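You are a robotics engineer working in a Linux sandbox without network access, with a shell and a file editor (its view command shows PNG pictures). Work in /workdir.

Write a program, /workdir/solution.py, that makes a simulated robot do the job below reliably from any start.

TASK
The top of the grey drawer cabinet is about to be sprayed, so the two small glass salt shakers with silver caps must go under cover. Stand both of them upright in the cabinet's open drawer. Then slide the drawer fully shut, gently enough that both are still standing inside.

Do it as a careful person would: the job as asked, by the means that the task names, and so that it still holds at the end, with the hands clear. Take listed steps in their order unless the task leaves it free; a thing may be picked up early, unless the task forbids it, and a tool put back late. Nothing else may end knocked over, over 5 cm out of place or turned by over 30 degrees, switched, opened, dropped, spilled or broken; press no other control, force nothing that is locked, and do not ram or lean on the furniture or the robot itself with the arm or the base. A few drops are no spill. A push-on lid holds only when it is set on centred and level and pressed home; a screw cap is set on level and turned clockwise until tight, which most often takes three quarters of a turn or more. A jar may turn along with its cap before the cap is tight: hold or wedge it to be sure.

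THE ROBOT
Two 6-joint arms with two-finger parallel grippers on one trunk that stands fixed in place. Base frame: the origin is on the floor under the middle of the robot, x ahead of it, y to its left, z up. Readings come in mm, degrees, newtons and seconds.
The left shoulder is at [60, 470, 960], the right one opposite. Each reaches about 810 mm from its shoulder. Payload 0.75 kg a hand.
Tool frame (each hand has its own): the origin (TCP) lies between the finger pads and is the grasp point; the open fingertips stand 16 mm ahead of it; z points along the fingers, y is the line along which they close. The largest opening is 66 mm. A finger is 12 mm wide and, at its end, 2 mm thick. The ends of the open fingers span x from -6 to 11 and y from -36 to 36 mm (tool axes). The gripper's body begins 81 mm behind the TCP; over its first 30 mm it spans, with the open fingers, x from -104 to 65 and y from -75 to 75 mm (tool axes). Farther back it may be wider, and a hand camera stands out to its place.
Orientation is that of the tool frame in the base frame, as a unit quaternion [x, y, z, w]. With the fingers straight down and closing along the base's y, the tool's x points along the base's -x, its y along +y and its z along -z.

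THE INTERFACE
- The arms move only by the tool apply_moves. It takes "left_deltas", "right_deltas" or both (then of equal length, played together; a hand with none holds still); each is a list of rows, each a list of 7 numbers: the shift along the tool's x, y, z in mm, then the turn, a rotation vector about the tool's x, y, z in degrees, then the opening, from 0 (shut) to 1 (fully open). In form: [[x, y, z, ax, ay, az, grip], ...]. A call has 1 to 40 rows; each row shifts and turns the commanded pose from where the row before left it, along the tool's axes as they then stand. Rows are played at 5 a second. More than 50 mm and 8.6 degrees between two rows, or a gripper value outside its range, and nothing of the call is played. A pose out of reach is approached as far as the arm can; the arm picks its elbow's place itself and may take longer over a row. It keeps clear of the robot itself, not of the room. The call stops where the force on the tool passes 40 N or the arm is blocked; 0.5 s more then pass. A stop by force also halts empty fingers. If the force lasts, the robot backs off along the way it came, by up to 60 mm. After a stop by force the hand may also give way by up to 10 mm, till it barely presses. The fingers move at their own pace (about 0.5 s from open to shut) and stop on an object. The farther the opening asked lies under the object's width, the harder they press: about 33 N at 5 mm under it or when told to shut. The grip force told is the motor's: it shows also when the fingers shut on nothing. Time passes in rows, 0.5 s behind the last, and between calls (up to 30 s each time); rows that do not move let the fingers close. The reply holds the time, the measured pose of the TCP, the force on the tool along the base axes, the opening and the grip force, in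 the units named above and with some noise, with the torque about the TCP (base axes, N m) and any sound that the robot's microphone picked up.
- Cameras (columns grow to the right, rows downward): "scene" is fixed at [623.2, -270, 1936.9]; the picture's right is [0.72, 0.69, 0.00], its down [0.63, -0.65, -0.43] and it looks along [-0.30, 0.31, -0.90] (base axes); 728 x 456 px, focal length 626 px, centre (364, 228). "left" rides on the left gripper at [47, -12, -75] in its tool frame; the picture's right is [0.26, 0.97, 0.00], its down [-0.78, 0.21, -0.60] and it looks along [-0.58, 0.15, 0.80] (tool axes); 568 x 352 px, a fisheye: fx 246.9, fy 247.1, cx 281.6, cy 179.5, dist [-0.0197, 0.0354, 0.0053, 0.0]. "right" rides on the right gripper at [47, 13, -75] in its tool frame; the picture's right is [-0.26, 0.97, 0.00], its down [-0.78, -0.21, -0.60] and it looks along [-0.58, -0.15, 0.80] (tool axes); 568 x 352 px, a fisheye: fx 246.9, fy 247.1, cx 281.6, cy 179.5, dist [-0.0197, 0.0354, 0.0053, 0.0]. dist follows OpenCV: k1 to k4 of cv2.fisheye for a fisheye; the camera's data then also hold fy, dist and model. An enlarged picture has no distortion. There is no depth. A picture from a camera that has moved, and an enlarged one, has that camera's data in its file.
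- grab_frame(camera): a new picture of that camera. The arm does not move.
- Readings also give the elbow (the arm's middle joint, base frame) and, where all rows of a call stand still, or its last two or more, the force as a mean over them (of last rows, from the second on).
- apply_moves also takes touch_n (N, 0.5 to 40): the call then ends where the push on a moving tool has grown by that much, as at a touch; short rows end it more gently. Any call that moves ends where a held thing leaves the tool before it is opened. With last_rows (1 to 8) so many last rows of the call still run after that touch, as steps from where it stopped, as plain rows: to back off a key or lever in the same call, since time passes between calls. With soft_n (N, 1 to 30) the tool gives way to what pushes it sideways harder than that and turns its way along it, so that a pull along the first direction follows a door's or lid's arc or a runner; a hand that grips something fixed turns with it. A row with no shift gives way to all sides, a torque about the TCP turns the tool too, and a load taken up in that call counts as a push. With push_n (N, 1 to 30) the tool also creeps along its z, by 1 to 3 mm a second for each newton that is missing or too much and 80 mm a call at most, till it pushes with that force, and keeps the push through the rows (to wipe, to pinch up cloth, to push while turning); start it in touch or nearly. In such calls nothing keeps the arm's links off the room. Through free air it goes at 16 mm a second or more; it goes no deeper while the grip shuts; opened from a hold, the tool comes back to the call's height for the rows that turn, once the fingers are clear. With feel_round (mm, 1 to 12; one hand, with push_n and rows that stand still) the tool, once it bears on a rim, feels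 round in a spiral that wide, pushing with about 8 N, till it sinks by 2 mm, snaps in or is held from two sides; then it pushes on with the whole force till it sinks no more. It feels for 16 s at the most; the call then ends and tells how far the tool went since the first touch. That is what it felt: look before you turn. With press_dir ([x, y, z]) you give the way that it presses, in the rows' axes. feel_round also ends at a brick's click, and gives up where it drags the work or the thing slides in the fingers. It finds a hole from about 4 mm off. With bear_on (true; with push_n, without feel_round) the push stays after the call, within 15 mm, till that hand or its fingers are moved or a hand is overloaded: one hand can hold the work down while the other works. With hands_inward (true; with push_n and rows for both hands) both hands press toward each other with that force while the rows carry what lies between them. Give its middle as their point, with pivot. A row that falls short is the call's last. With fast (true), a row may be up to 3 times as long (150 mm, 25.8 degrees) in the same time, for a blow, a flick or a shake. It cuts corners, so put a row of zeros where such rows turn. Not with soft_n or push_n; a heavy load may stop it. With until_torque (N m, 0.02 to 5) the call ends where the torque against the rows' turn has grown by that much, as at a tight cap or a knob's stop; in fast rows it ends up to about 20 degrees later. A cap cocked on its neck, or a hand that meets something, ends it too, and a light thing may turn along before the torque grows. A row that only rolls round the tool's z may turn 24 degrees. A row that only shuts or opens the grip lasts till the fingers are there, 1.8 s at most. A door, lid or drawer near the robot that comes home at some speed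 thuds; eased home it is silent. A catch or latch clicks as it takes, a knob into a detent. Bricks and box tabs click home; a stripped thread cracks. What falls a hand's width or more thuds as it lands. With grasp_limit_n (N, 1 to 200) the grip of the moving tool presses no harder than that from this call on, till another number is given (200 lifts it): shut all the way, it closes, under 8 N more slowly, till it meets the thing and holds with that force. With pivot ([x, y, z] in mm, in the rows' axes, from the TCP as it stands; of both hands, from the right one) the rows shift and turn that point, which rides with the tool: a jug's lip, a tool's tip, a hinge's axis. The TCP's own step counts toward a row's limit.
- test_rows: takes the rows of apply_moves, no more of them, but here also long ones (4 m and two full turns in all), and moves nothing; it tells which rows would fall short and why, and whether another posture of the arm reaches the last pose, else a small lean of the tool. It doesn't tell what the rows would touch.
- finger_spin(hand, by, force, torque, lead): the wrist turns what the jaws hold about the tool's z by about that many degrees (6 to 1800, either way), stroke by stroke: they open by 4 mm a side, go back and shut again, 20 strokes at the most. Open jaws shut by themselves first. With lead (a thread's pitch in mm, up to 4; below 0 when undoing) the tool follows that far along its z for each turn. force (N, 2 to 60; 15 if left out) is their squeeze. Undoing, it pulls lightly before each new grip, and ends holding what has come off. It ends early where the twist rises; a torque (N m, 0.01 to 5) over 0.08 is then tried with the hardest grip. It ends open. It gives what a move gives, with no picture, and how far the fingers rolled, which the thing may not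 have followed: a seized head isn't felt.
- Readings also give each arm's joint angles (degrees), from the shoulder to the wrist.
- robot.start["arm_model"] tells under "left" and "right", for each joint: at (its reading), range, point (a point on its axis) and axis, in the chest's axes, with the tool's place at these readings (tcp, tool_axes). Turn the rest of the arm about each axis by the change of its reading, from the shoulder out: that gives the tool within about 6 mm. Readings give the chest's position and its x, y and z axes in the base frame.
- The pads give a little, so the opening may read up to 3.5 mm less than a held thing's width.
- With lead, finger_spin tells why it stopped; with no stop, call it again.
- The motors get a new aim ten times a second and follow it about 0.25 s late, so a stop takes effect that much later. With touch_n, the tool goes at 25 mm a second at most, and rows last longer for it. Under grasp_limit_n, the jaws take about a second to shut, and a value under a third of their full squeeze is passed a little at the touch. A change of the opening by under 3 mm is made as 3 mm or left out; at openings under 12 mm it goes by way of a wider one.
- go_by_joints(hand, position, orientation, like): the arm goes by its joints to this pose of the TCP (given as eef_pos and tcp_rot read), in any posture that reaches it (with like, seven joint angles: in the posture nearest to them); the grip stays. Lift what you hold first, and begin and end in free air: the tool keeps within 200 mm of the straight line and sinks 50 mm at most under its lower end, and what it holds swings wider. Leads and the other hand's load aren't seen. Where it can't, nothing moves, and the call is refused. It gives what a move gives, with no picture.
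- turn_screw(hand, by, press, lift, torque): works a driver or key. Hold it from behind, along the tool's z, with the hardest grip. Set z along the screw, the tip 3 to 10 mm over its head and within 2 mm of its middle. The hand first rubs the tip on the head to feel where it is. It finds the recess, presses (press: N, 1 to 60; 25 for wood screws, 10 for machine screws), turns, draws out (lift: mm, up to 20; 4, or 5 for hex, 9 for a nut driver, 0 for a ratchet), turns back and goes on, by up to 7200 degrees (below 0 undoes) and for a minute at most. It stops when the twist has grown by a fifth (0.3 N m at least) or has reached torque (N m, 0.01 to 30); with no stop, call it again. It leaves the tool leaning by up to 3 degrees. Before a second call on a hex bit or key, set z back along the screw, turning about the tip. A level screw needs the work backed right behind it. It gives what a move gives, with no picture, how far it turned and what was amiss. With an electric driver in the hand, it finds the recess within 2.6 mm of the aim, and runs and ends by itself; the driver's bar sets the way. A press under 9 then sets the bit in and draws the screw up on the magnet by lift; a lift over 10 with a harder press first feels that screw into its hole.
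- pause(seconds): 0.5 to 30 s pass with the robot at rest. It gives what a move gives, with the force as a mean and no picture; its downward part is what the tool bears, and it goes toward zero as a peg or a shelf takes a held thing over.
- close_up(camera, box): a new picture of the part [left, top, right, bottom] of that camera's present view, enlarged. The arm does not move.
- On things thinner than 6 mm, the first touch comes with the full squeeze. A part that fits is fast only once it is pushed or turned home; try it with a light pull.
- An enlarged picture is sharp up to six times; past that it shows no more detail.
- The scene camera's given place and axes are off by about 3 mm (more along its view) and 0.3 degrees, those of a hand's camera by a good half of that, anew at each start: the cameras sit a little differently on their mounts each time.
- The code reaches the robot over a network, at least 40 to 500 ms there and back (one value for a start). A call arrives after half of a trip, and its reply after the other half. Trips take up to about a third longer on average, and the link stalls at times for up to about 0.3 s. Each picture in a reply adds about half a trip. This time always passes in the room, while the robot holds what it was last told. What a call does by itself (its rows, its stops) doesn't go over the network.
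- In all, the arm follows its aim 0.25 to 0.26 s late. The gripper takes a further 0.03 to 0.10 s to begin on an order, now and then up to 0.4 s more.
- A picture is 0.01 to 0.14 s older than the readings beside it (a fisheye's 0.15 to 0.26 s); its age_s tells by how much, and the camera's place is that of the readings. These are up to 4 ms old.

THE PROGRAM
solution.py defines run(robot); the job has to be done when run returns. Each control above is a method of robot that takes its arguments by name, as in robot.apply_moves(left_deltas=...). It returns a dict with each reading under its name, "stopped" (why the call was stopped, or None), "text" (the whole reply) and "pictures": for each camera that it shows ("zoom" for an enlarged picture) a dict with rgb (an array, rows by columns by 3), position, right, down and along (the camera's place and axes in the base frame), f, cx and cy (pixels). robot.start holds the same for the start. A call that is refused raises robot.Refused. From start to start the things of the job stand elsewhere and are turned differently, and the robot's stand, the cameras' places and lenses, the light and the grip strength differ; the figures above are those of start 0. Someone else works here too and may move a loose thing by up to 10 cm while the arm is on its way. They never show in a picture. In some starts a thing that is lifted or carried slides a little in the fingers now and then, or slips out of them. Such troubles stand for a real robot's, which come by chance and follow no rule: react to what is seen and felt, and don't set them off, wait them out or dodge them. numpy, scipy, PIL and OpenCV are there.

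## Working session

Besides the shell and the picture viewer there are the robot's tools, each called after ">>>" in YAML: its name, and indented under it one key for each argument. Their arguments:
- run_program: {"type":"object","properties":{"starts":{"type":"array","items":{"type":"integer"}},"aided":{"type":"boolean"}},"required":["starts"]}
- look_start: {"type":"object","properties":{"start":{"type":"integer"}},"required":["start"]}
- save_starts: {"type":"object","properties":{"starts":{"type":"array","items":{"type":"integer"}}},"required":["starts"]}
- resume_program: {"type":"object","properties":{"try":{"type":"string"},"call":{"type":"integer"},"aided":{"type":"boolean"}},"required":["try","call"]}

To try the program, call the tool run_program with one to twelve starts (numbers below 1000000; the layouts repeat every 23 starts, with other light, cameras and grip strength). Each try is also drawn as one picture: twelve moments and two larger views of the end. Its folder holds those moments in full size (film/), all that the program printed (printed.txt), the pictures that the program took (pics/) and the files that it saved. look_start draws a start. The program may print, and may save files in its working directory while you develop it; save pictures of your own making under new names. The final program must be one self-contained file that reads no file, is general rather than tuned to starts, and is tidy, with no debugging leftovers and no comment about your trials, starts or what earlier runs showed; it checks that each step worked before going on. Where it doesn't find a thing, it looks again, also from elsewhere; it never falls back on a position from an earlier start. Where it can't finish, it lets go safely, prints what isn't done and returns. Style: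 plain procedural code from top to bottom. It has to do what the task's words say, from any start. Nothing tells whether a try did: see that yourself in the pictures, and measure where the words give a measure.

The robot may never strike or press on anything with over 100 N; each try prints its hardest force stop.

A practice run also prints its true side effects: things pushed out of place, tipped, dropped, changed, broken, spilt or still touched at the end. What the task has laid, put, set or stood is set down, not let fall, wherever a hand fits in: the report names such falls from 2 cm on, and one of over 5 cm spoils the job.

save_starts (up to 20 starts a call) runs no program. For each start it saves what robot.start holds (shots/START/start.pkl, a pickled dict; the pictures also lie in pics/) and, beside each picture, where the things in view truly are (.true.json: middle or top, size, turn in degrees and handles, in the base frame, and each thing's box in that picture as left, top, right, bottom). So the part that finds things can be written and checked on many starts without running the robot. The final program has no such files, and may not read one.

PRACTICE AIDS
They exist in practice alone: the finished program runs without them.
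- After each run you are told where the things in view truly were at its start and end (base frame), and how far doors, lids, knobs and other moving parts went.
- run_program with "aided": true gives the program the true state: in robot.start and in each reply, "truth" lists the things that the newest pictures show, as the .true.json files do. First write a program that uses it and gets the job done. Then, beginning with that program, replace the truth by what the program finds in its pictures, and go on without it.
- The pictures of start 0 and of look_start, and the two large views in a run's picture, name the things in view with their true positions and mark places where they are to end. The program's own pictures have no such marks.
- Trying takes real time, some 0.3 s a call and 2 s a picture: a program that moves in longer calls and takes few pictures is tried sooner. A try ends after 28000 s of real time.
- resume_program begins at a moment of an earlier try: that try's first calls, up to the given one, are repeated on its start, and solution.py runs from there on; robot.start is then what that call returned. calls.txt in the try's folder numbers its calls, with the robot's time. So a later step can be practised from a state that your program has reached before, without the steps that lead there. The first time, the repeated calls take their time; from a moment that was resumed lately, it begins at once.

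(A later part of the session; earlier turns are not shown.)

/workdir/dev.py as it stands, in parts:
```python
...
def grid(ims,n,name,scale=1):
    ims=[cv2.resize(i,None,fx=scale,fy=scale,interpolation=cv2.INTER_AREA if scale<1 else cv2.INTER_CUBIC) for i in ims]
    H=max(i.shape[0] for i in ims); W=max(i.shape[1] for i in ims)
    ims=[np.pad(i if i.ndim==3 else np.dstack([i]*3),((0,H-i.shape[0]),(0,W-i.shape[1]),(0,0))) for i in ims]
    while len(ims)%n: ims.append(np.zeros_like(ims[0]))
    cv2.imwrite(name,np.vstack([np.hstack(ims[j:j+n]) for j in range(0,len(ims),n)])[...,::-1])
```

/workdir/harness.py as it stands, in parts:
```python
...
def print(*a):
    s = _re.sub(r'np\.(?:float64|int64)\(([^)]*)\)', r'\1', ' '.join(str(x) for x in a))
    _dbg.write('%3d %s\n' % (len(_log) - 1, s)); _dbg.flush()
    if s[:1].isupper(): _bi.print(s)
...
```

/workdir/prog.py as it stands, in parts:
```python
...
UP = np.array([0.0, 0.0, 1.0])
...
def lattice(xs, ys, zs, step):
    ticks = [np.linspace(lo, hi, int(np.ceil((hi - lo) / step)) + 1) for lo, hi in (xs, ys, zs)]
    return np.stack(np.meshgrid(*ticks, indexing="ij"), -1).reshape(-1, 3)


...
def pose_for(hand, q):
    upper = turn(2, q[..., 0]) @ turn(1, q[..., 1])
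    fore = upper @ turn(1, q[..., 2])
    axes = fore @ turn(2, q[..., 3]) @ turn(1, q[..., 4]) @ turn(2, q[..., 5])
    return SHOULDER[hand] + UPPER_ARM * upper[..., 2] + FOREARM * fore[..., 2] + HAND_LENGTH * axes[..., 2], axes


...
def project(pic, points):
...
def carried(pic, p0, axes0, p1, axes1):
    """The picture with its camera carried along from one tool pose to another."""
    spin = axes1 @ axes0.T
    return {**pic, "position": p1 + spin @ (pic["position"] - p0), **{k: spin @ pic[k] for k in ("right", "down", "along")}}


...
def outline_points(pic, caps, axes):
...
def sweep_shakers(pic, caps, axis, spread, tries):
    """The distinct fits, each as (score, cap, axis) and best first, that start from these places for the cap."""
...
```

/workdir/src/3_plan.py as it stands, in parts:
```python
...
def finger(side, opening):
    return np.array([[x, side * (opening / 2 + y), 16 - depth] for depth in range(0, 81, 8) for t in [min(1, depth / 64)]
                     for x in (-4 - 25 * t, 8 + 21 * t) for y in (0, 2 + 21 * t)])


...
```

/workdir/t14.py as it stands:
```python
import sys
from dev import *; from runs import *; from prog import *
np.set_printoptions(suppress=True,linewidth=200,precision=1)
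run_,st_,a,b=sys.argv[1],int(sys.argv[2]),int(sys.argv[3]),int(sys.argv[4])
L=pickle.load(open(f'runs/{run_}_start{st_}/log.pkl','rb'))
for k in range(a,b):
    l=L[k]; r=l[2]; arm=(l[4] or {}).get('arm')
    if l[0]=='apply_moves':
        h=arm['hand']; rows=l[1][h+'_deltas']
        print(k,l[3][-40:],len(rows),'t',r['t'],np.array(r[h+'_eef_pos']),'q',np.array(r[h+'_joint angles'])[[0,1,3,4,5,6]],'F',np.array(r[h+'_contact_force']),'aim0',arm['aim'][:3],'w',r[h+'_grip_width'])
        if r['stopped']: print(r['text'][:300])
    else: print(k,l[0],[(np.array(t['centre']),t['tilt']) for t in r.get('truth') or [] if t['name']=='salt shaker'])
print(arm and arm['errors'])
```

>>> run_program:
  starts: [24,37,4,25,26,39]
  aided: true

```text
start 24: the program ran to its end; ended at 259 s after 152 calls; force stops 0; side effects: none; picture: runs/014_start24/film.png
truly, at the start (base frame, mm): salt shaker middle [494.0, -7.0, 936.0], turned -38.0 degrees; tart tins drawer inside top [433.0, 150.0, 764.0], turned -90.0 degrees; salt shaker middle [691.0, 223.0, 936.0], turned 151.0 degrees; tart tins drawer middle [378.0, 150.0, 796.0], slid to 200.0 (shut 0.0, open 228.0); tart tin middle [620.0, 347.0, 910.0], turned -91.0 degrees; nozzles drawer middle [578.0, 369.0, 796.0], slid to 0.0 (shut 0.0, open 228.0)
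truly, at the end (base frame, mm): salt shaker middle [615.0, 113.0, 800.0], turned -11.0 degrees; salt shaker middle [616.0, 181.0, 800.0], turned -158.0 degrees; tart tins drawer middle [578.0, 150.0, 796.0], slid to -0.0 (shut 0.0, open 228.0)
truly, parts that move: tart tins drawer slides from 0 (shut) to 228 (open) mm: 200 at the start, -0 to 200 on the way, -0 at the end; nozzles drawer slides from 0 (shut) to 228 (open) mm: 0 at the start, 0 to 0 on the way, 0 at the end; pourers drawer slides from 0 (shut) to 228 (open) mm: 0 at the start, 0 to 0 on the way, 0 at the end; napkin rings drawer slides from 0 (shut) to 228 (open) mm: 0 at the start, 0 to 0 on the way, 0 at the end; dariole molds drawer slides from 0 (shut) to 228 (open) mm: 0 at the start, 0 to 0 on the way, 0 at the end; egg cups drawer slides from 0 (shut) to 228 (open) mm: 0 at the start, 0 to 0 on the way, 0 at the end; measuring cups drawer slides from 0 (shut) to 228 (open) mm: 0 at the start, 0 to 0 on the way, 0 at the end; creamers drawer slides from 0 (shut) to 228 (open) mm: 0 at the start, 0 to 0 on the way, 0 at the end
Done: both shakers stand in the drawer and it is shut.

start 37: the program ran to its end; ended at 254 s after 148 calls; force stops 0; side effects: none; picture: runs/014_start37/film.png
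truly, at the start (base frame, mm): salt shaker middle [554.0, -125.0, 936.0], turned -94.0 degrees; tart tins drawer inside top [432.0, 100.0, 764.0], turned -90.0 degrees; salt shaker middle [640.0, 143.0, 936.0], turned 12.0 degrees; tart tins drawer middle [378.0, 100.0, 796.0], slid to 200.0 (shut 0.0, open 228.0); tart tin middle [619.0, 297.0, 910.0], turned -91.0 degrees; nozzles drawer middle [578.0, 319.0, 796.0], slid to 0.0 (shut 0.0, open 228.0)
truly, at the end (base frame, mm): salt shaker middle [623.0, 127.0, 800.0], turned 80.0 degrees; tart tins drawer middle [578.0, 100.0, 796.0], slid to -0.0 (shut 0.0, open 228.0)
truly, parts that move: tart tins drawer slides from 0 (shut) to 228 (open) mm: 200 at the start, -0 to 200 on the way, -0 at the end; nozzles drawer slides from 0 (shut) to 228 (open) mm: 0 at the start, 0 to 0 on the way, 0 at the end; pourers drawer slides from 0 (shut) to 228 (open) mm: 0 at the start, 0 to 0 on the way, 0 at the end; napkin rings drawer slides from 0 (shut) to 228 (open) mm: 0 at the start, 0 to 0 on the way, 0 at the end; dariole molds drawer slides from 0 (shut) to 228 (open) mm: 0 at the start, 0 to 0 on the way, 0 at the end; descaler spray trigger turns from 0 (shut) to 24 (open) degrees: -0 at the start, -0 to -0 on the way, -0 at the end; egg cups drawer slides from 0 (shut) to 228 (open) mm: 0 at the start, 0 to 0 on the way, 0 at the end; measuring cups drawer slides from 0 (shut) to 228 (open) mm: 0 at the start, 0 to 0 on the way, 0 at the end
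Done: both shakers stand in the drawer and it is shut.

start 4: the program ran to its end; ended at 365 s after 182 calls; force stops 0; side effects: none; picture: runs/014_start4/film.png
truly, at the start (base frame, mm): salt shaker middle [533.0, -189.0, 936.0], turned 95.0 degrees; tart tins drawer inside top [432.0, -100.0, 764.0], turned -90.0 degrees; salt shaker middle [674.0, -184.0, 936.0], turned -37.0 degrees; tart tins drawer middle [378.0, -100.0, 796.0], slid to 200.0 (shut 0.0, open 228.0); tart tin middle [619.0, 97.0, 910.0], turned -91.0 degrees; nozzles drawer middle [578.0, 119.0, 796.0], slid to 0.0 (shut 0.0, open 228.0); sponge middle [640.0, -280.0, 916.0]; dariole molds drawer middle [578.0, -319.0, 796.0], slid to 0.0 (shut 0.0, open 228.0)
truly, at the end (base frame, mm): salt shaker middle [612.0, -62.0, 800.0], turned 70.0 degrees; tart tins drawer middle [578.0, -100.0, 796.0], slid to -0.0 (shut 0.0, open 228.0)
truly, parts that move: tart tins drawer slides from 0 (shut) to 228 (open) mm: 200 at the start, -0 to 200 on the way, -0 at the end; nozzles drawer slides from 0 (shut) to 228 (open) mm: 0 at the start, 0 to 0 on the way, 0 at the end; dariole molds drawer slides from 0 (shut) to 228 (open) mm: 0 at the start, 0 to 0 on the way, 0 at the end; egg cups drawer slides from 0 (shut) to 228 (open) mm: 0 at the start, 0 to 0 on the way, 0 at the end; napkin rings drawer slides from 0 (shut) to 228 (open) mm: 0 at the start, 0 to 0 on the way, 0 at the end; measuring cups drawer slides from 0 (shut) to 228 (open) mm: 0 at the start, 0 to 0 on the way, 0 at the end; pourers drawer slides from 0 (shut) to 228 (open) mm: 0 at the start, 0 to 0 on the way, 0 at the end; descaler spray trigger turns from 0 (shut) to 24 (open) degrees: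 -0 at the start, -0 to -0 on the way, -0 at the end
Done: both shakers stand in the drawer and it is shut.

start 25: the program ran to its end; ended at 287 s after 179 calls; force stops 0; side effects: none; picture: runs/014_start25/film.png
truly, at the start (base frame, mm): salt shaker middle [558.0, 180.0, 936.0], turned -103.0 degrees; tart tins drawer inside top [432.0, 200.0, 764.0], turned -90.0 degrees; salt shaker middle [640.0, 158.0, 936.0], turned 139.0 degrees; tart tins drawer middle [378.0, 200.0, 796.0], slid to 200.0 (shut 0.0, open 228.0); dariole mold middle [551.0, -63.0, 791.0], turned -75.0 degrees; dariole mold middle [554.0, 24.0, 791.0], turned 26.0 degrees; sponge middle [640.0, 20.0, 916.0]; dariole molds drawer middle [578.0, -19.0, 796.0], slid to 0.0 (shut 0.0, open 228.0); tart tin middle [619.0, 397.0, 910.0], turned -91.0 degrees
truly, at the end (base frame, mm): salt shaker middle [629.0, 164.0, 800.0], turned -85.0 degrees; salt shaker middle [589.0, 221.0, 800.0], turned -143.0 degrees; tart tins drawer middle [578.0, 200.0, 796.0], slid to -0.0 (shut 0.0, open 228.0); tart tin middle [619.0, 397.0, 910.0], turned -91.0 degrees
truly, parts that move: tart tins drawer slides from 0 (shut) to 228 (open) mm: 200 at the start, -0 to 200 on the way, -0 at the end; dariole molds drawer slides from 0 (shut) to 228 (open) mm: 0 at the start, 0 to 0 on the way, 0 at the end; nozzles drawer slides from 0 (shut) to 228 (open) mm: 0 at the start, 0 to 0 on the way, 0 at the end; pourers drawer slides from 0 (shut) to 228 (open) mm: 0 at the start, 0 to 0 on the way, 0 at the end; napkin rings drawer slides from 0 (shut) to 228 (open) mm: 0 at the start, 0 to 0 on the way, 0 at the end; descaler spray trigger turns from 0 (shut) to 24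 (open) degrees: -0 at the start, -0 to -0 on the way, -0 at the end; egg cups drawer slides from 0 (shut) to 228 (open) mm: 0 at the start, 0 to 0 on the way, 0 at the end; measuring cups drawer slides from 0 (shut) to 228 (open) mm: 0 at the start, 0 to 0 on the way, 0 at the end
STOP 97 stow_both/stand_in_drawer/carry/settle/move/play/send stopped in row 6 (left hand): the held thing left the tool; the commanded pose is now the measured one
Done: both shakers stand in the drawer and it is shut.

start 26: the program ran to its end; ended at 351 s after 169 calls; force stops 0; side effects: none; picture: runs/014_start26/film.png
truly, at the start (base frame, mm): salt shaker middle [528.0, 195.0, 936.0], turned -93.0 degrees; tart tins drawer inside top [433.0, 150.0, 764.0], turned -90.0 degrees; salt shaker middle [647.0, 153.0, 936.0], turned -1.0 degrees; tart tins drawer middle [378.0, 150.0, 796.0], slid to 200.0 (shut 0.0, open 228.0); tart tin middle [620.0, 347.0, 910.0], turned -91.0 degrees; sponge middle [640.0, -30.0, 916.0]; dariole molds drawer middle [578.0, -69.0, 796.0], slid to 0.0 (shut 0.0, open 228.0); nozzles drawer middle [578.0, 369.0, 796.0], slid to 0.0 (shut 0.0, open 228.0)
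truly, at the end (base frame, mm): salt shaker middle [575.0, 104.0, 800.0], turned -152.0 degrees; salt shaker middle [622.0, 180.0, 800.0], turned 82.0 degrees; tart tins drawer middle [578.0, 150.0, 796.0], slid to -0.0 (shut 0.0, open 228.0)
truly, parts that move: tart tins drawer slides from 0 (shut) to 228 (open) mm: 200 at the start, -0 to 200 on the way, -0 at the end; dariole molds drawer slides from 0 (shut) to 228 (open) mm: 0 at the start, 0 to 0 on the way, 0 at the end; nozzles drawer slides from 0 (shut) to 228 (open) mm: 0 at the start, 0 to 0 on the way, 0 at the end; pourers drawer slides from 0 (shut) to 228 (open) mm: 0 at the start, 0 to 0 on the way, 0 at the end; napkin rings drawer slides from 0 (shut) to 228 (open) mm: 0 at the start, 0 to 0 on the way, 0 at the end; descaler spray trigger turns from 0 (shut) to 24 (open) degrees: -0 at the start, -0 to -0 on the way, -0 at the end; egg cups drawer slides from 0 (shut) to 228 (open) mm: 0 at the start, 0 to 0 on the way, 0 at the end; measuring cups drawer slides from 0 (shut) to 228 (open) mm: 0 at the start, 0 to 0 on the way, 0 at the end
Done: both shakers stand in the drawer and it is shut.

start 39: the program ran to its end; ended at 287 s after 159 calls; force stops 0; side effects: none; picture: runs/014_start39/film.png
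truly, at the start (base frame, mm): salt shaker middle [554.0, 16.0, 936.0], turned -157.0 degrees; tart tins drawer inside top [483.0, 200.0, 764.0], turned -90.0 degrees; salt shaker middle [540.0, 146.0, 936.0], turned -39.0 degrees; tart tins drawer middle [428.0, 200.0, 796.0], slid to 200.0 (shut 0.0, open 228.0); tart tin middle [670.0, 397.0, 910.0], turned -91.0 degrees; nozzles drawer middle [628.0, 419.0, 796.0], slid to 0.0 (shut 0.0, open 228.0)
truly, at the end (base frame, mm): salt shaker middle [667.0, 233.0, 800.0], turned -97.0 degrees; salt shaker middle [618.0, 155.0, 800.0], turned -98.0 degrees; tart tins drawer middle [628.0, 200.0, 796.0], slid to -0.0 (shut 0.0, open 228.0)
truly, parts that move: tart tins drawer slides from 0 (shut) to 228 (open) mm: 200 at the start, -0 to 200 on the way, -0 at the end; nozzles drawer slides from 0 (shut) to 228 (open) mm: 0 at the start, 0 to 0 on the way, 0 at the end; pourers drawer slides from 0 (shut) to 228 (open) mm: 0 at the start, 0 to 0 on the way, 0 at the end; napkin rings drawer slides from 0 (shut) to 228 (open) mm: 0 at the start, 0 to 0 on the way, 0 at the end; dariole molds drawer slides from 0 (shut) to 228 (open) mm: 0 at the start, 0 to 0 on the way, 0 at the end; egg cups drawer slides from 0 (shut) to 228 (open) mm: 0 at the start, 0 to 0 on the way, 0 at the end; card stands drawer slides from 0 (shut) to 228 (open) mm: 0 at the start, 0 to 0 on the way, 0 at the end; measuring cups drawer slides from 0 (shut) to 228 (open) mm: 0 at the start, 0 to 0 on the way, 0 at the end
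Done: both shakers stand in the drawer and it is shut.
```

```bash
cd /workdir; python3 an.py 014 | cut -c1-170 | grep -v "held z 80"; python3 t14.py 014 25 88 106 | grep -vE "^(left|right|t:|$)" | cut -c1-200
```

```text
== 4
    15 job right 45 (15, 22) [201. -84.] [-52. -35.] -30
   31 MOVED to [198. -74.] in stow_both/approach/hand_sees/hand_close_up hand dist 43 [array([ 60., -89.]), array([201., -84.])]
    39 job right 45 (15, 22) [199. -75.] [-52. -35.] -30
   73 held z 839 err [-6.8  4.5 -1.1] tilt 3
    93 job right 20 (22, 20) [ 60. -89.] [-102.   45.] 90
   100 MOVED to [87.  7.] in stow_both/approach/hand_sees/hand_close_up hand dist 66 [array([ 60., -89.]), array([201., -84.]), array([198., -74.])]
   108 job right 30 (20, 14) [87.  7.] [-62.  35.] 10
   143 held z 841 err [-3.8  0.6 -0.4] tilt 0
   end [(array([-61.,  38., 800.]), 0), (array([-53., -30., 800.]), 0)]
== 24
    15 job left 45 (15, 22) [217.  72.] [-52.  35.] 30
   46 held z 842 err [-6.6 -3.   0.8] tilt 1
    65 job left 40 (18, 9) [  20. -158.] [-52. -35.] -10
    73   there False
    81 job left 40 (18, 9) [  20. -158.] [-52. -35.] -10
   112 held z 840 err [-3.9 -0.9  0. ] tilt 1
   end [(array([-58., -37., 800.]), 0), (array([-57.,  31., 800.]), 0)]
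== 25
    15 job left 25 (22, 13) [ 86. -21.] [-42. -35.] -10
   55 held z 842 err [-4.1 -0.5  1.2] tilt 1
    74 job left 40 (16, 17) [168. -43.] [-62.  35.] 30
    97 STOP 97 stow_both/stand_in_drawer/carry/settle/move/play/send stopped in row 6 (left hand): the held thing left the tool; the commanded pose is now the measured on
   101 MOVED to [107. -17.] in stow_both/survey/measure_drawer hand dist 458 [array([ 85., -20.]), array([167., -42.])]
   105 job left 25 (20, 21) [107. -18.] [-82.  25.] 40
   140 held z 841 err [-4.6 -2.4  1.2] tilt 0
   end [(array([-44., -36., 800.]), 0), (array([-84.,  21., 800.]), 0)]
== 26
    15 job left 45 (17, 22) [175.   3.] [-52.  35.] 30
    23   there False
    31 job left 45 (17, 22) [175.   3.] [-52.  35.] 30
   66 held z 840 err [-1.  -3.3  0. ] tilt 1
    86 job left 15 (22, 21) [56. 45.] [-101.  -45.] -90
    95   there False
   103 job left 15 (22, 21) [56. 45.] [-101.  -45.] -90
   131 held z 845 err [0.5 1.5 3.9] tilt 0
   end [(array([-98., -46., 800.]), 0), (array([-51.,  30., 800.]), 0)]
== 37
    15 job left 40 (18, 22) [167.  42.] [-52.  35.] 40
   44 held z 839 err [-1.3 -7.2  0.4] tilt 1
    64 job right 30 (22, 9) [  82. -226.] [-110.  -25.] 90
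   111 held z 837 err [-4.8  5.6 -2.2] tilt 5
   end [(array([-110.,  -21.,  800.]), 0), (array([-50.,  27., 800.]), 0)]
== 39
    15 job left 45 (15, 22) [  31. -183.] [-52.  35.] 30
    46 slid [ 7.2  0.5 -0.5 -0.5] 1050.0
   54 held z 842 err [-6.2 -2.6  0.6] tilt 4
    73 job left 25 (22, 19) [ 16. -53.] [-101.  -45.] -90
    81   there False
    89 job left 25 (22, 19) [ 16. -53.] [-101.  -45.] -90
   108 slid [ 4.  13.1  1.8 -1.5] 989.0
   108 held z 969 err [ -4.4  -1.5 -13.2] tilt 0
   119 held z 841 err [-4.9  0.   0.7] tilt 1
   end [(array([-56.,  33., 800.]), 0), (array([-105.,  -45.,  800.]), 0)]
88 stow_both/approach/settle/move/play/send 2 t 138.5 [641.4 156.  947.4] q [28.5 39.3 61.2 -0.3 39.   1.5] F [10.9 -6.2 -1. ] aim0 [-28.7  49.2  50.8] w 66.0
89 stow_both/approach/settle/move/play/send 2 t 139.5 [641.2 156.1 947.6] q [28.5 39.3 61.2 -0.3 39.1  1.5] F [13.2 -7.2 -2.1] aim0 [-28.7  48.7  50.5] w 66.0
90 stow_both/approach/settle/move/play/send 2 t 140.5 [641.4 156.8 949.8] q [28.5 39.1 61.2 -0.7 39.1  2.3] F [ 7.7 -3.3 -5.3] aim0 [-28.7  48.3  50.5] w 66.0
91 close_up [(array([429., 164., 800.]), 0), (array([640., 158., 936.]), 0)]
92 stow_both/pick_up/set_opening/send 4 t 142.6 [641.7 156.4 950.8] q [28.5 39.  61.2 -0.7 39.1  2.4] F [ 3.7 -1.  -0.7] aim0 [-28.7  48.   50.4] w 32.0
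93 close_up [(array([429., 164., 800.]), 0), (array([640., 158., 937.]), 0)]
94 /rise/move_away/<genexpr>/move/play/send 7 t 145.1 [632.1 162.  991.1] q [28.5 35.1 60.3 -1.  44.   2.4] F [ -1.3   1.3 -10.2] aim0 [-28.7  48.   50.4] w 32.0
95 close_up [(array([429., 164., 800.]), 0), (array([631., 164., 977.]), 0)]
96 close_up [(array([429., 164., 800.]), 0), (array([631., 164., 978.]), 0)]
97 nd_in_drawer/carry/settle/move/play/send 16 t 148.5 [544.  186.4 998.4] q [ 36.8  18.7  85.8 -28.1  41.9  47.6] F [-1.8 -0.3 -0.9] aim0 [-28.7  43.7  49.2] w 0.0
98 stow_both/withdraw/set_opening/send 4 t 150.1 [544.  186.9 998.6] q [ 36.8  18.7  85.8 -28.3  42.1  47.6] F [-4.8  4.6 -3. ] aim0 [-36.8  29.9  74.7] w 47.6
99 hdraw/move_away/<genexpr>/move/play/send 6 t 152.0 [ 513.   190.  1058.7] q [ 39.2  10.9  86.3 -27.8  48.3  46.8] F [ 2.1 -0.2 -8. ] aim0 [-36.8  29.9  74.7] w 47.6
100 /withdraw/park/<genexpr>/swing/play/send 21 t 156.8 [ 243.5  469.4 1130.5] q [ -1.5 -38.4 110.1   1.5  97.2  -2.3] F [ 6.  -2.   8.8] aim0 [-39.3  20.6  74.9] w 47.6
101 grab_frame [(array([429., 164., 800.]), 0), (array([580., 183., 936.]), 0)]
102 close_up [(array([429., 164., 800.]), 0), (array([580., 183., 936.]), 0)]
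103 close_up [(array([429., 164., 800.]), 0), (array([580., 183., 936.]), 0)]
104 close_up [(array([429., 164., 800.]), 0), (array([580., 183., 936.]), 0)]
105 close_up [(array([429., 164., 800.]), 0), (array([580., 183., 936.]), 0)]
[-0.1 -0.3  0.5  0.1  0.8  0.9 18.1 -1.1 -3.7]
```

```bash
cd /workdir; awk '$1>=15 && $1<=33' runs/014_start4/dbg.txt | cut -c1-150;  python3 t14.py 014 4 17 33 | grep -vE "^(left|right|t:|$)" | cut -c1-200; grep -h calib runs/014_start*/dbg.txt runs/013_start*/dbg.txt; grep -E "hold|slid" runs/014_start39/dbg.txt | head -9
```

```text
 15   scene [(0.15, [-24.0, -73.0]), (0.13, [-25.0, 50.0]), (0.11, [-144.0, -70.0])]
 15 job right 45 (15, 22) [201. -84.] [-52. -35.] -30
 19   hand 30 [(0.42, [4.6, 2.8, -0.8]), (0.14, [13.3, -23.3, 6.2])]
 21   hand 20 [(0.35, [-0.7, -0.5, 1.2]), (0.2, [22.0, -17.6, -0.6])]
 22   scene [(0.63, [60.0, -89.0]), (0.13, [97.0, -98.0]), (0.12, [21.0, -127.0])]
 22   there True
 24   hand 20 [(0.32, [6.6, 40.5, -3.2]), (0.3, [3.3, -1.5, -1.2])]
 31   hand 20 [(0.23, [11.0, 30.9, -3.2]), (0.14, [8.8, -10.0, 3.2])]
17 _both/approach/reach_out/swing/play/send 21 t 57.9 [ 616.1 -227.3 1019.3] q [ 19.5  23.6  76.3  20.3  38.1 -26.1] F [-17.4  -5.8  -2.7] aim0 [ -0.6 -26.6  97.5] w 66.0
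18 stow_both/approach/settle/move/play/send 2 t 59.2 [ 619.7 -227.5 1020.7] q [ 19.5  23.8  75.9  20.   37.4 -26. ] F [-12.4  -5.4  -0.6] aim0 [19.4 35.1 64.8] w 66.0
19 close_up [(array([ 533., -189.,  936.]), 0), (array([ 674., -184.,  936.]), 0)]
20 stow_both/approach/settle/move/play/send 6 t 62.3 [ 650.6 -207.7  987.7] q [ 20.4  32.8  67.3  19.2  37.  -24.5] F [-9.4 -4.4  0.7] aim0 [19.4 35.2 64.5] w 66.0
21 close_up [(array([ 533., -189.,  936.]), 0), (array([ 674., -184.,  936.]), 0)]
22 close_up [(array([ 533., -189.,  936.]), 0), (array([ 674., -184.,  936.]), 0)]
23 stow_both/approach/settle/move/play/send 4 t 66.0 [ 663.3 -190.7  967.1] q [ 21.7  37.7  62.8  18.2  36.2 -22.9] F [-20.7  -8.2  -1.5] aim0 [20.6 43.8 56.5] w 66.0
24 close_up [(array([ 533., -189.,  936.]), 0), (array([ 674., -184.,  936.]), 0)]
25 stow_both/approach/settle/move/play/send 7 t 69.2 [ 683.3 -140.9  946.8] q [ 25.5  49.2  45.4  12.5  41.3 -15.1] F [-26.7 -12.4  -3.2] aim0 [21.5 48.8 51.6] w 66.0
26 stow_both/approach/settle/move/play/send 2 t 70.5 [ 684.4 -139.3  948.7] q [ 25.5  49.6  44.5  12.9  41.6 -15.2] F [-27.1 -11.1  -3.5] aim0 [25.3 60.3 34.3] w 66.0
27 stow_both/approach/settle/move/play/send 2 t 71.8 [ 686.3 -139.4  949. ] q [ 25.5  49.7  44.4  12.7  41.1 -15. ] F [7.8 3.9 5.2] aim0 [25.2 60.5 34.1] w 66.0
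28 stow_both/approach/settle/move/play/send 2 t 73.0 [ 684.1 -140.4  939.3] q [ 25.5  49.7  45.8  12.9  40.4 -15.4] F [14.   6.1  3.8] aim0 [25.2 60.1 35. ] w 66.0
29 stow_both/approach/settle/move/play/send 2 t 74.4 [ 683.5 -140.5  944. ] q [ 25.5  49.7  44.8  12.6  41.9 -15. ] F [-12.5  -6.4  -2.9] aim0 [25.2 59.8 35.8] w 66.0
30 stow_both/approach/settle/move/play/send 2 t 75.7 [ 684.4 -141.2  941.9] q [ 25.5  49.7  45.4  12.6  41.  -15.4] F [12.5  7.4 -0.2] aim0 [25.2 59.3 34.9] w 66.0
31 close_up [(array([ 533., -189.,  936.]), 0), (array([ 671., -174.,  936.]), 0)]
32 stow_both/withdraw/set_opening/send 4 t 78.3 [ 684.5 -141.4  942.3] q [ 25.4  49.6  45.4  12.6  41.  -15.4] F [10.7  5.6 -1.1] aim0 [25.2 58.8 35.5] w 66.0
[-0.1 -0.1  0.  -0.3  0.9 -2.5 -0.4  1.2 -0.3]
  9 calibrated left 3 0.27 [ 0.8  0.9 -1.3 -1.8  0.1 -1.1  1.5  0.4  0.1]
  9 calibrated left 3 0.25 [ 0.4  0.4  0.  -0.1  0.6  1.8 14.  -0.  -1.4]
  9 calibrated left 3 0.27 [ -0.1   0.3   0.7   0.3  -2.3   3.4 -11.7   4.5   1.2]
  9 calibrated left 3 0.26 [ 1.   0.4  0.4  1.6 -0.2  6.2 -7.5 -3.4  2.5]
 68 calibrated right 2 0.24 [-0.9 -0.2 -0.2  0.7  1.4  2.   2.  -2.7 -0.1]
  9 calibrated left 3 0.24 [ 0.1  0.1 -0.3  1.1 -3.5  1.4 -5.  -6.6 -3.9]
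  9 calibrated right 3 0.27 [-0.1 -0.1  0.  -0.3  0.9 -2.5 -0.4  1.2 -0.3]
  9 calibrated left 3 0.25 [ 2.7  0.9 -1.  -4.8 -0.9  3.1 -9.5 -1.7 -2.9]
 65 calibrated right 2 0.24 [ 0.7 -0.8  0.7 -1.5 -0.7 -1.2 -3.2  3.4  0.5]
  9 calibrated left 3 0.26 [ 0.4  0.7 -0.9 -1.7 -0.2 -1.5  4.   1.7  1.1]
  9 calibrated right 3 0.3 [-0.7  0.1 -0.6 -0.2  1.3 -3.  -2.1  7.3 -0.4]
 10 calibrated right 3 0.22 [-1.3 -0.1  0.4  3.7  1.1  1.2 -4.1  0.   2.7]
  9 calibrated left 3 0.27 [ 1.3  0.   0.5  1.5  0.2  2.9 -1.2 -5.2  1. ]
  9 calibrated left 3 0.26 [ 1.2 -0.3  0.5 -0.3 -0.6  2.1 -0.6 -5.1 -0.2]
  9 calibrated left 3 0.24 [ 0.3  1.2 -0.6  0.7  1.4  2.7 -6.5  1.4  2. ]
  9 calibrated left 3 0.25 [ 0.3  0.2  0.4  1.7 -0.1  5.8 -3.2 -0.7  1.8]
 94 calibrated right 2 0.27 [-0.7 -0.4  0.7  0.1  0.5  2.4 -0.3  2.1  1.5]
 37   hold 0.36 [-0.6 -0.8  2.3 -0.8] 0.36 [-0.6 -0.8  2.3 -0.8] 31.7
 39   hold 0.34 [-0.6 -0.2  2.3 -0.8] 0.34 [-0.6 -0.2  2.2 -0.8] 31.7
 41   hold 0.32 [-0.4  0.1  1.8 -0.7] 0.32 [-0.4  0.2  1.9 -0.8] 31.7
 43   hold 0.33 [ 0.3 -0.7  2.2 -0.6] 0.32 [ 0.3 -0.8  1.9 -0.7] 31.7
 44   hold 0.33 [-0.1 -0.9  2.2 -0.7] 0.33 [-0.4 -0.7  2.  -0.7] 31.7
 46   hold 0.11 [ 3.3  3.   0.7 -1.1] 0.26 [ 7.2  0.5 -0.5 -0.5] 29.5
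 46 slid [ 7.2  0.5 -0.5 -0.5] 1050.0
 49   hold 0.25 [-0.1  2.   0.1 -0.1] 0.25 [-0.2  2.4  0.4  0. ] 29.5
 52   hold 0.24 [ 0.7 -0.2 -0.  -0.1] 0.24 [ 0.7 -0.2 -0.  -0.1] 29.5
```

```bash
cd /workdir; cat > t21.py <<'EOF'
import sys
from dev import *; from runs import *; from prog import *
ims=[]
for spec in sys.argv[1:]:
    run_,s,k=spec.split(':'); L=pickle.load(open(f'runs/{run_}_start{s}/log.pkl','rb')); l=L[int(k)]; a=l[4]['arm']
    pic=carried(l[2]['pictures']['zoom'], *pose_for(a['hand'],a['q']), a['p'], a['axes']); im=pic['rgb'].copy()
    S=[np.array(t['centre']) for t in l[2]['truth'] if t['name']=='salt shaker']; c=min(S,key=lambda s:np.linalg.norm(s-a['p']))
    fits=sweep_shakers(pic,c+[0,0,24]+lattice((-26,26),(-26,26),(0,0),2),UP,(1.5,4,1),4)
    for f,col in zip(fits,[(255,0,0),(0,255,0),(0,128,255)]):
        for u in project(pic,outline_points(pic,f[1][None],f[2])[0][0]): cv2.circle(im,tuple(int(v) for v in u),2,col,-1)
    for side in (-1,1): cv2.polylines(im,[cv2.convexHull(project(pic,finger(side,a['width'])@a['axes'].T+a['p']).astype(np.int32))],True,(255,255,0))
    print([round(f[0],2) for f in fits]); ims.append(im)
grid(ims,3,'v/fits.png',0.8)
EOF
python3 t21.py 014:4:21 014:4:24 014:4:31
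```

```text
[np.float64(0.35), np.float64(0.21)]
[np.float64(0.27), np.float64(0.26)]
[np.float64(0.23), np.float64(0.22), np.float64(0.17)]
```

View /workdir/v/fits.png

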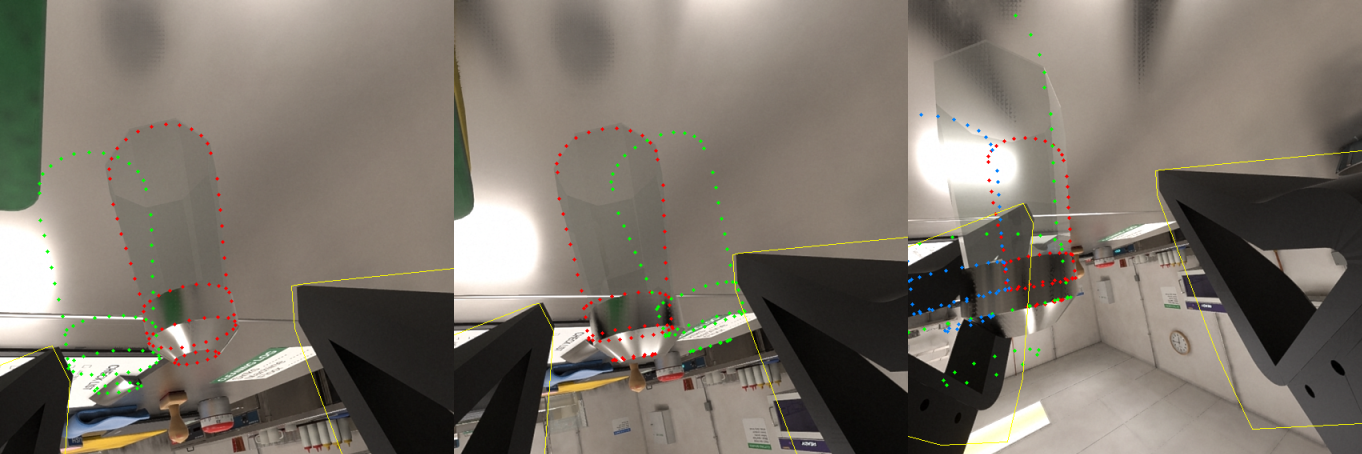

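```bash
cd /workdir && cat build.sh && wc -l src/* harness.py && cat src/0_head.py src/1_motion.py
```

```text
#!/bin/sh
cd /workdir; cat src/[0-9]*.py > prog.py
if [ "$1" = final ]; then cp prog.py solution.py; else cat prog.py harness.py > solution.py; fi
   76 src/0_head.py
  137 src/1_motion.py
  243 src/2_vision.py
  101 src/3_plan.py
  302 src/4_job.py
   35 harness.py
  894 total
"""Stand two salt shakers in the cabinet's open drawer, then ease the drawer shut.

Units are mm and degrees. The cabinet's frame has its origin on the floor under the middle of the
top's front edge, with a pointing into the cabinet and b to the left. A hand's pose is given by a
heading and by a tilt of the fingers forward from straight down.
"""
import cv2
import numpy as np
from scipy.spatial.transform import Rotation

UP = np.array([0.0, 0.0, 1.0])
SHOULDER = {"left": np.array([60.0, 470.0, 960.0]), "right": np.array([60.0, -470.0, 960.0])}
UPPER_ARM, FOREARM, HAND_LENGTH = 305.9, 300.0, 200.0
LAG = np.array([[-0.25, -0.35, -0.5, 0.2, 0.3, -0.17], [0.05, 1.7, 0.3, 0.35, 0.7, 0.0]])
ERROR_SPREAD = np.array([1.0, 1.0, 1.0, 2.2, 1.8, 1.8, 5.0, 5.0, 2.0])

TOP_Z, PLATE_Z, RIM_Z, PUSH_Z, HANDLE_Z, FLOOR_Z = 900.0, 864.0, 850.0, 843.0, 820.0, 764.0
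TOP_DEPTH, TOP_HALF_WIDTH, PLATE_FACE = 322.0, 342.0, 2.5
SHAKER_HEIGHT, CAP_HEIGHT, GRIP_HEIGHT = 73.0, 60.0, 55.0
OPEN, RELEASE = 66.0, 48.0
STEP_UP, THIN_BAR, BLUE_EDGE = 0, 1, 2


# Geometry

def unit(v):
    return v / (np.linalg.norm(v, axis=-1, keepdims=True) + 1e-9)


def turn(axis, degrees):
    return Rotation.from_rotvec(np.multiply.outer(degrees, np.eye(3)[axis]), degrees=True).as_matrix()


def bearing(v):
    return np.degrees(np.arctan2(v[..., 1], v[..., 0]))


def tool_axes(heading, tilt):
    return turn(2, heading) @ turn(1, 180 - tilt)


def lattice(xs, ys, zs, step):
    ticks = [np.linspace(lo, hi, int(np.ceil((hi - lo) / step)) + 1) for lo, hi in (xs, ys, zs)]
    return np.stack(np.meshgrid(*ticks, indexing="ij"), -1).reshape(-1, 3)


def to_base(cab, points):
    return np.asarray(points, float) @ turn(2, cab[2]).T + [cab[0], cab[1], 0]


def to_cabinet(cab, points):
    return (np.asarray(points, float) - [cab[0], cab[1], 0]) @ turn(2, cab[2])


def joints_for(hand, p, axes):
    wrist = p - HAND_LENGTH * axes[..., 2] - SHOULDER[hand]
    d = np.linalg.norm(wrist, axis=-1)
    inner = np.arccos(np.clip((UPPER_ARM**2 + d * d - FOREARM**2) / (2 * UPPER_ARM * d), -1, 1))
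    elbow = np.degrees(np.arccos(np.clip((d * d - UPPER_ARM**2 - FOREARM**2) / (2 * UPPER_ARM * FOREARM), -1, 1)))
    shoulder = np.degrees(np.arccos(wrist[..., 2] / d) - inner)
    m = turn(1, -shoulder - elbow) @ turn(2, -bearing(wrist)) @ axes
    pitch = np.degrees(np.arccos(np.clip(m[..., 2, 2], -1, 1)))
    return np.stack([bearing(wrist), shoulder, elbow, bearing(m[..., 2]), pitch, bearing(m[..., 2, :] * [-1, 1, 0])], -1)


def pose_for(hand, q):
    upper = turn(2, q[..., 0]) @ turn(1, q[..., 1])
    fore = upper @ turn(1, q[..., 2])
    axes = fore @ turn(2, q[..., 3]) @ turn(1, q[..., 4]) @ turn(2, q[..., 5])
    return SHOULDER[hand] + UPPER_ARM * upper[..., 2] + FOREARM * fore[..., 2] + HAND_LENGTH * axes[..., 2], axes


def ease(hand, p, axes):
    """How far a pose is from the stretched arm, the straight wrist and the joints' ends, weighed like a gap in mm."""
    _, _, elbow, twist, pitch, roll = np.moveaxis(joints_for(hand, p, axes), -1, 0)
    return 0.6 * np.min([1.3 * (elbow - 24), 145 - elbow, pitch - 10, 122 - pitch, 130 - abs(twist), 165 - abs(roll)], 0)


# Moving an arm

def new_arm(robot, hand):
    arm = {"hand": hand, "opening": OPEN, "lag": LAG.copy(), "errors": np.zeros(9), "views": [], "hold": None}
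    take_reading(arm, robot.start)
    arm["aim"] = arm["q"].copy()
    arm["eye"] = carried(robot.start["pictures"][hand], arm["p"], arm["axes"], np.zeros(3), np.eye(3))
    return arm


def take_reading(arm, reply):
    hand = arm["hand"]
    arm["q"] = joints_for(hand, np.array(reply[hand + "_eef_pos"]), Rotation.from_quat(reply[hand + "_tcp_rot"]).as_matrix())
    arm["p"], arm["axes"] = true_pose(arm, arm["q"], arm["errors"])
    arm["width"] = reply[hand + "_grip_width"]
    arm["force"] = np.array(reply[hand + "_contact_force"], float)


def true_pose(arm, q, errors):
    """The tool's pose at these motor angles, given six joint offsets and a shift."""
    p, axes = pose_for(arm["hand"], q + errors[..., :6])
    return p + errors[..., 6:], axes


def motor_angles(arm, p, axes):
    return joints_for(arm["hand"], p - arm["errors"][6:], axes) - arm["errors"][:6]


def send(robot, arm, rows, aim):
    """Play rows that end at the aim, with the opening as it is. True if nothing stopped them."""
    rows = [[*map(float, row), arm["opening"] / OPEN] for row in rows]
    for i in range(0, len(rows), 40):
        reply = robot.apply_moves(**{arm["hand"] + "_deltas": rows[i:i + 40]})
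        if reply["stopped"]:
            break
    take_reading(arm, reply)
    arm["aim"] = arm["q"].copy() if reply["stopped"] else aim
    return not reply["stopped"]


def play(robot, arm, path):
    """Run a path of motor angles, leading each joint by its frictional lag, which is learnt on the way."""
    p, axes = pose_for(arm["hand"], arm["aim"])
    aim, before, sense, rows = arm["aim"], arm["q"], np.zeros(6), []
    for q in path:
        moving = np.abs(q - before) > 0.06
        sense = np.where(moving, np.sign(q - before), sense)
        aim = np.where(moving, q - np.where(sense > 0, *arm["lag"]), aim)
        before = np.where(moving, q, before)
        p1, axes1 = pose_for(arm["hand"], aim)
        spin = Rotation.from_matrix(axes.T @ axes1).as_rotvec(degrees=True)
        n = int(max(np.linalg.norm(p1 - p) / 48, np.linalg.norm(spin) / 8.3)) + 1
        for _ in range(n):
            rows.append([*(axes.T @ (p1 - p) / n), *(spin / n)])
            axes = axes @ Rotation.from_rotvec(spin / n, degrees=True).as_matrix()
        p, axes = p1, axes1
    if not send(robot, arm, [*rows, np.zeros(6)], aim):
        return False
    arm["lag"] = np.where([sense > 0, sense < 0], np.clip(arm["q"] - aim, LAG - 1.5, LAG + 1.5), arm["lag"])
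    return True


def creep(robot, arm, shift, step):
    """Shift the aim evenly, by so many mm a row and whatever the tool meets."""
    p, axes = pose_for(arm["hand"], arm["aim"])
    n = int(np.ceil(np.linalg.norm(shift) / step))
    return send(robot, arm, [[*(shift @ axes / n), 0, 0, 0]] * n, joints_for(arm["hand"], p + shift, axes))


def move(robot, arm, p, axes, step=20):
    """Take the tool along a straight line, by so many mm a row."""
    spin = Rotation.from_matrix(arm["axes"].T @ axes).as_rotvec(degrees=True)
    n = int(max(np.linalg.norm(p - arm["p"]), 4 * np.linalg.norm(spin)) / step) + 1
    t = np.arange(1, n + 1)[:, None] / n
    turned = arm["axes"] @ Rotation.from_rotvec(t * spin, degrees=True).as_matrix()
    return play(robot, arm, motor_angles(arm, arm["p"] + t * (p - arm["p"]), turned))


def settle(robot, arm, p, axes, within, step):
    for _ in range(6):
        if not move(robot, arm, p, axes, step):
            return False
        if np.linalg.norm(arm["p"] - p) < within:
            break
    return np.linalg.norm(arm["p"] - p) < within + 10


def move_away(robot, arm, shift, step):
    """Shift the tool into free air. Friction alone can stop a stretched arm, so a stop is not final."""
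    p, axes = arm["p"] + shift, arm["axes"]
    return any(move(robot, arm, p, axes, step) for _ in range(3))


def feel_along(robot, arm, way, distance, step):
    """Creep on until the tool no longer follows its aim. True if it met something within the distance."""
    behind, resting = 0, arm["force"]
    for _ in range(int(distance / 2.5)):
        before = arm["p"]
        if not creep(robot, arm, 2.5 * way, step):
            return True
        gain = (arm["p"] - before) @ way
        behind, resting = (behind + 2.5 - gain, resting) if gain < 1.2 else (0, arm["force"])
        print("  feel", arm["p"].round(1), round(behind, 1), round((resting - arm["force"]) @ way, 1), round(np.linalg.norm(arm["force"])))  # dbg
        if behind > 5.5 or (behind > 3 and (resting - arm["force"]) @ way > 5):
            return True
    return False


def swing(robot, arm, *postures):
    path, q = [], arm["q"]
    for goal in postures:
        n = int(np.abs(goal - q).max() / 4.5) + 1
        path += [q + (goal - q) * t for t in np.arange(1, n + 1) / n]
        q = goal
    return play(robot, arm, path)


def tucked(arm, heading):
    return joints_for(arm["hand"], SHOULDER[arm["hand"]] + turn(2, heading) @ [190, 0, 170], tool_axes(heading, 10))


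def park(robot, arm, outward=0):
    heading = outward * np.sign(SHOULDER[arm["hand"]][1])
    return any(swing(robot, arm, tucked(arm, arm["q"][0]), tucked(arm, heading)) for _ in range(2))


def reach_out(robot, arm, p, axes):
    """Turn the drawn-in arm toward a pose in free air and only then stretch it."""
    q = motor_angles(arm, p, axes)
    return swing(robot, arm, tucked(arm, arm["q"][0]), tucked(arm, q[0]), q)


def set_opening(robot, arm, opening):
    arm["opening"] = opening
    send(robot, arm, np.zeros((4, 6)), arm["aim"])
```

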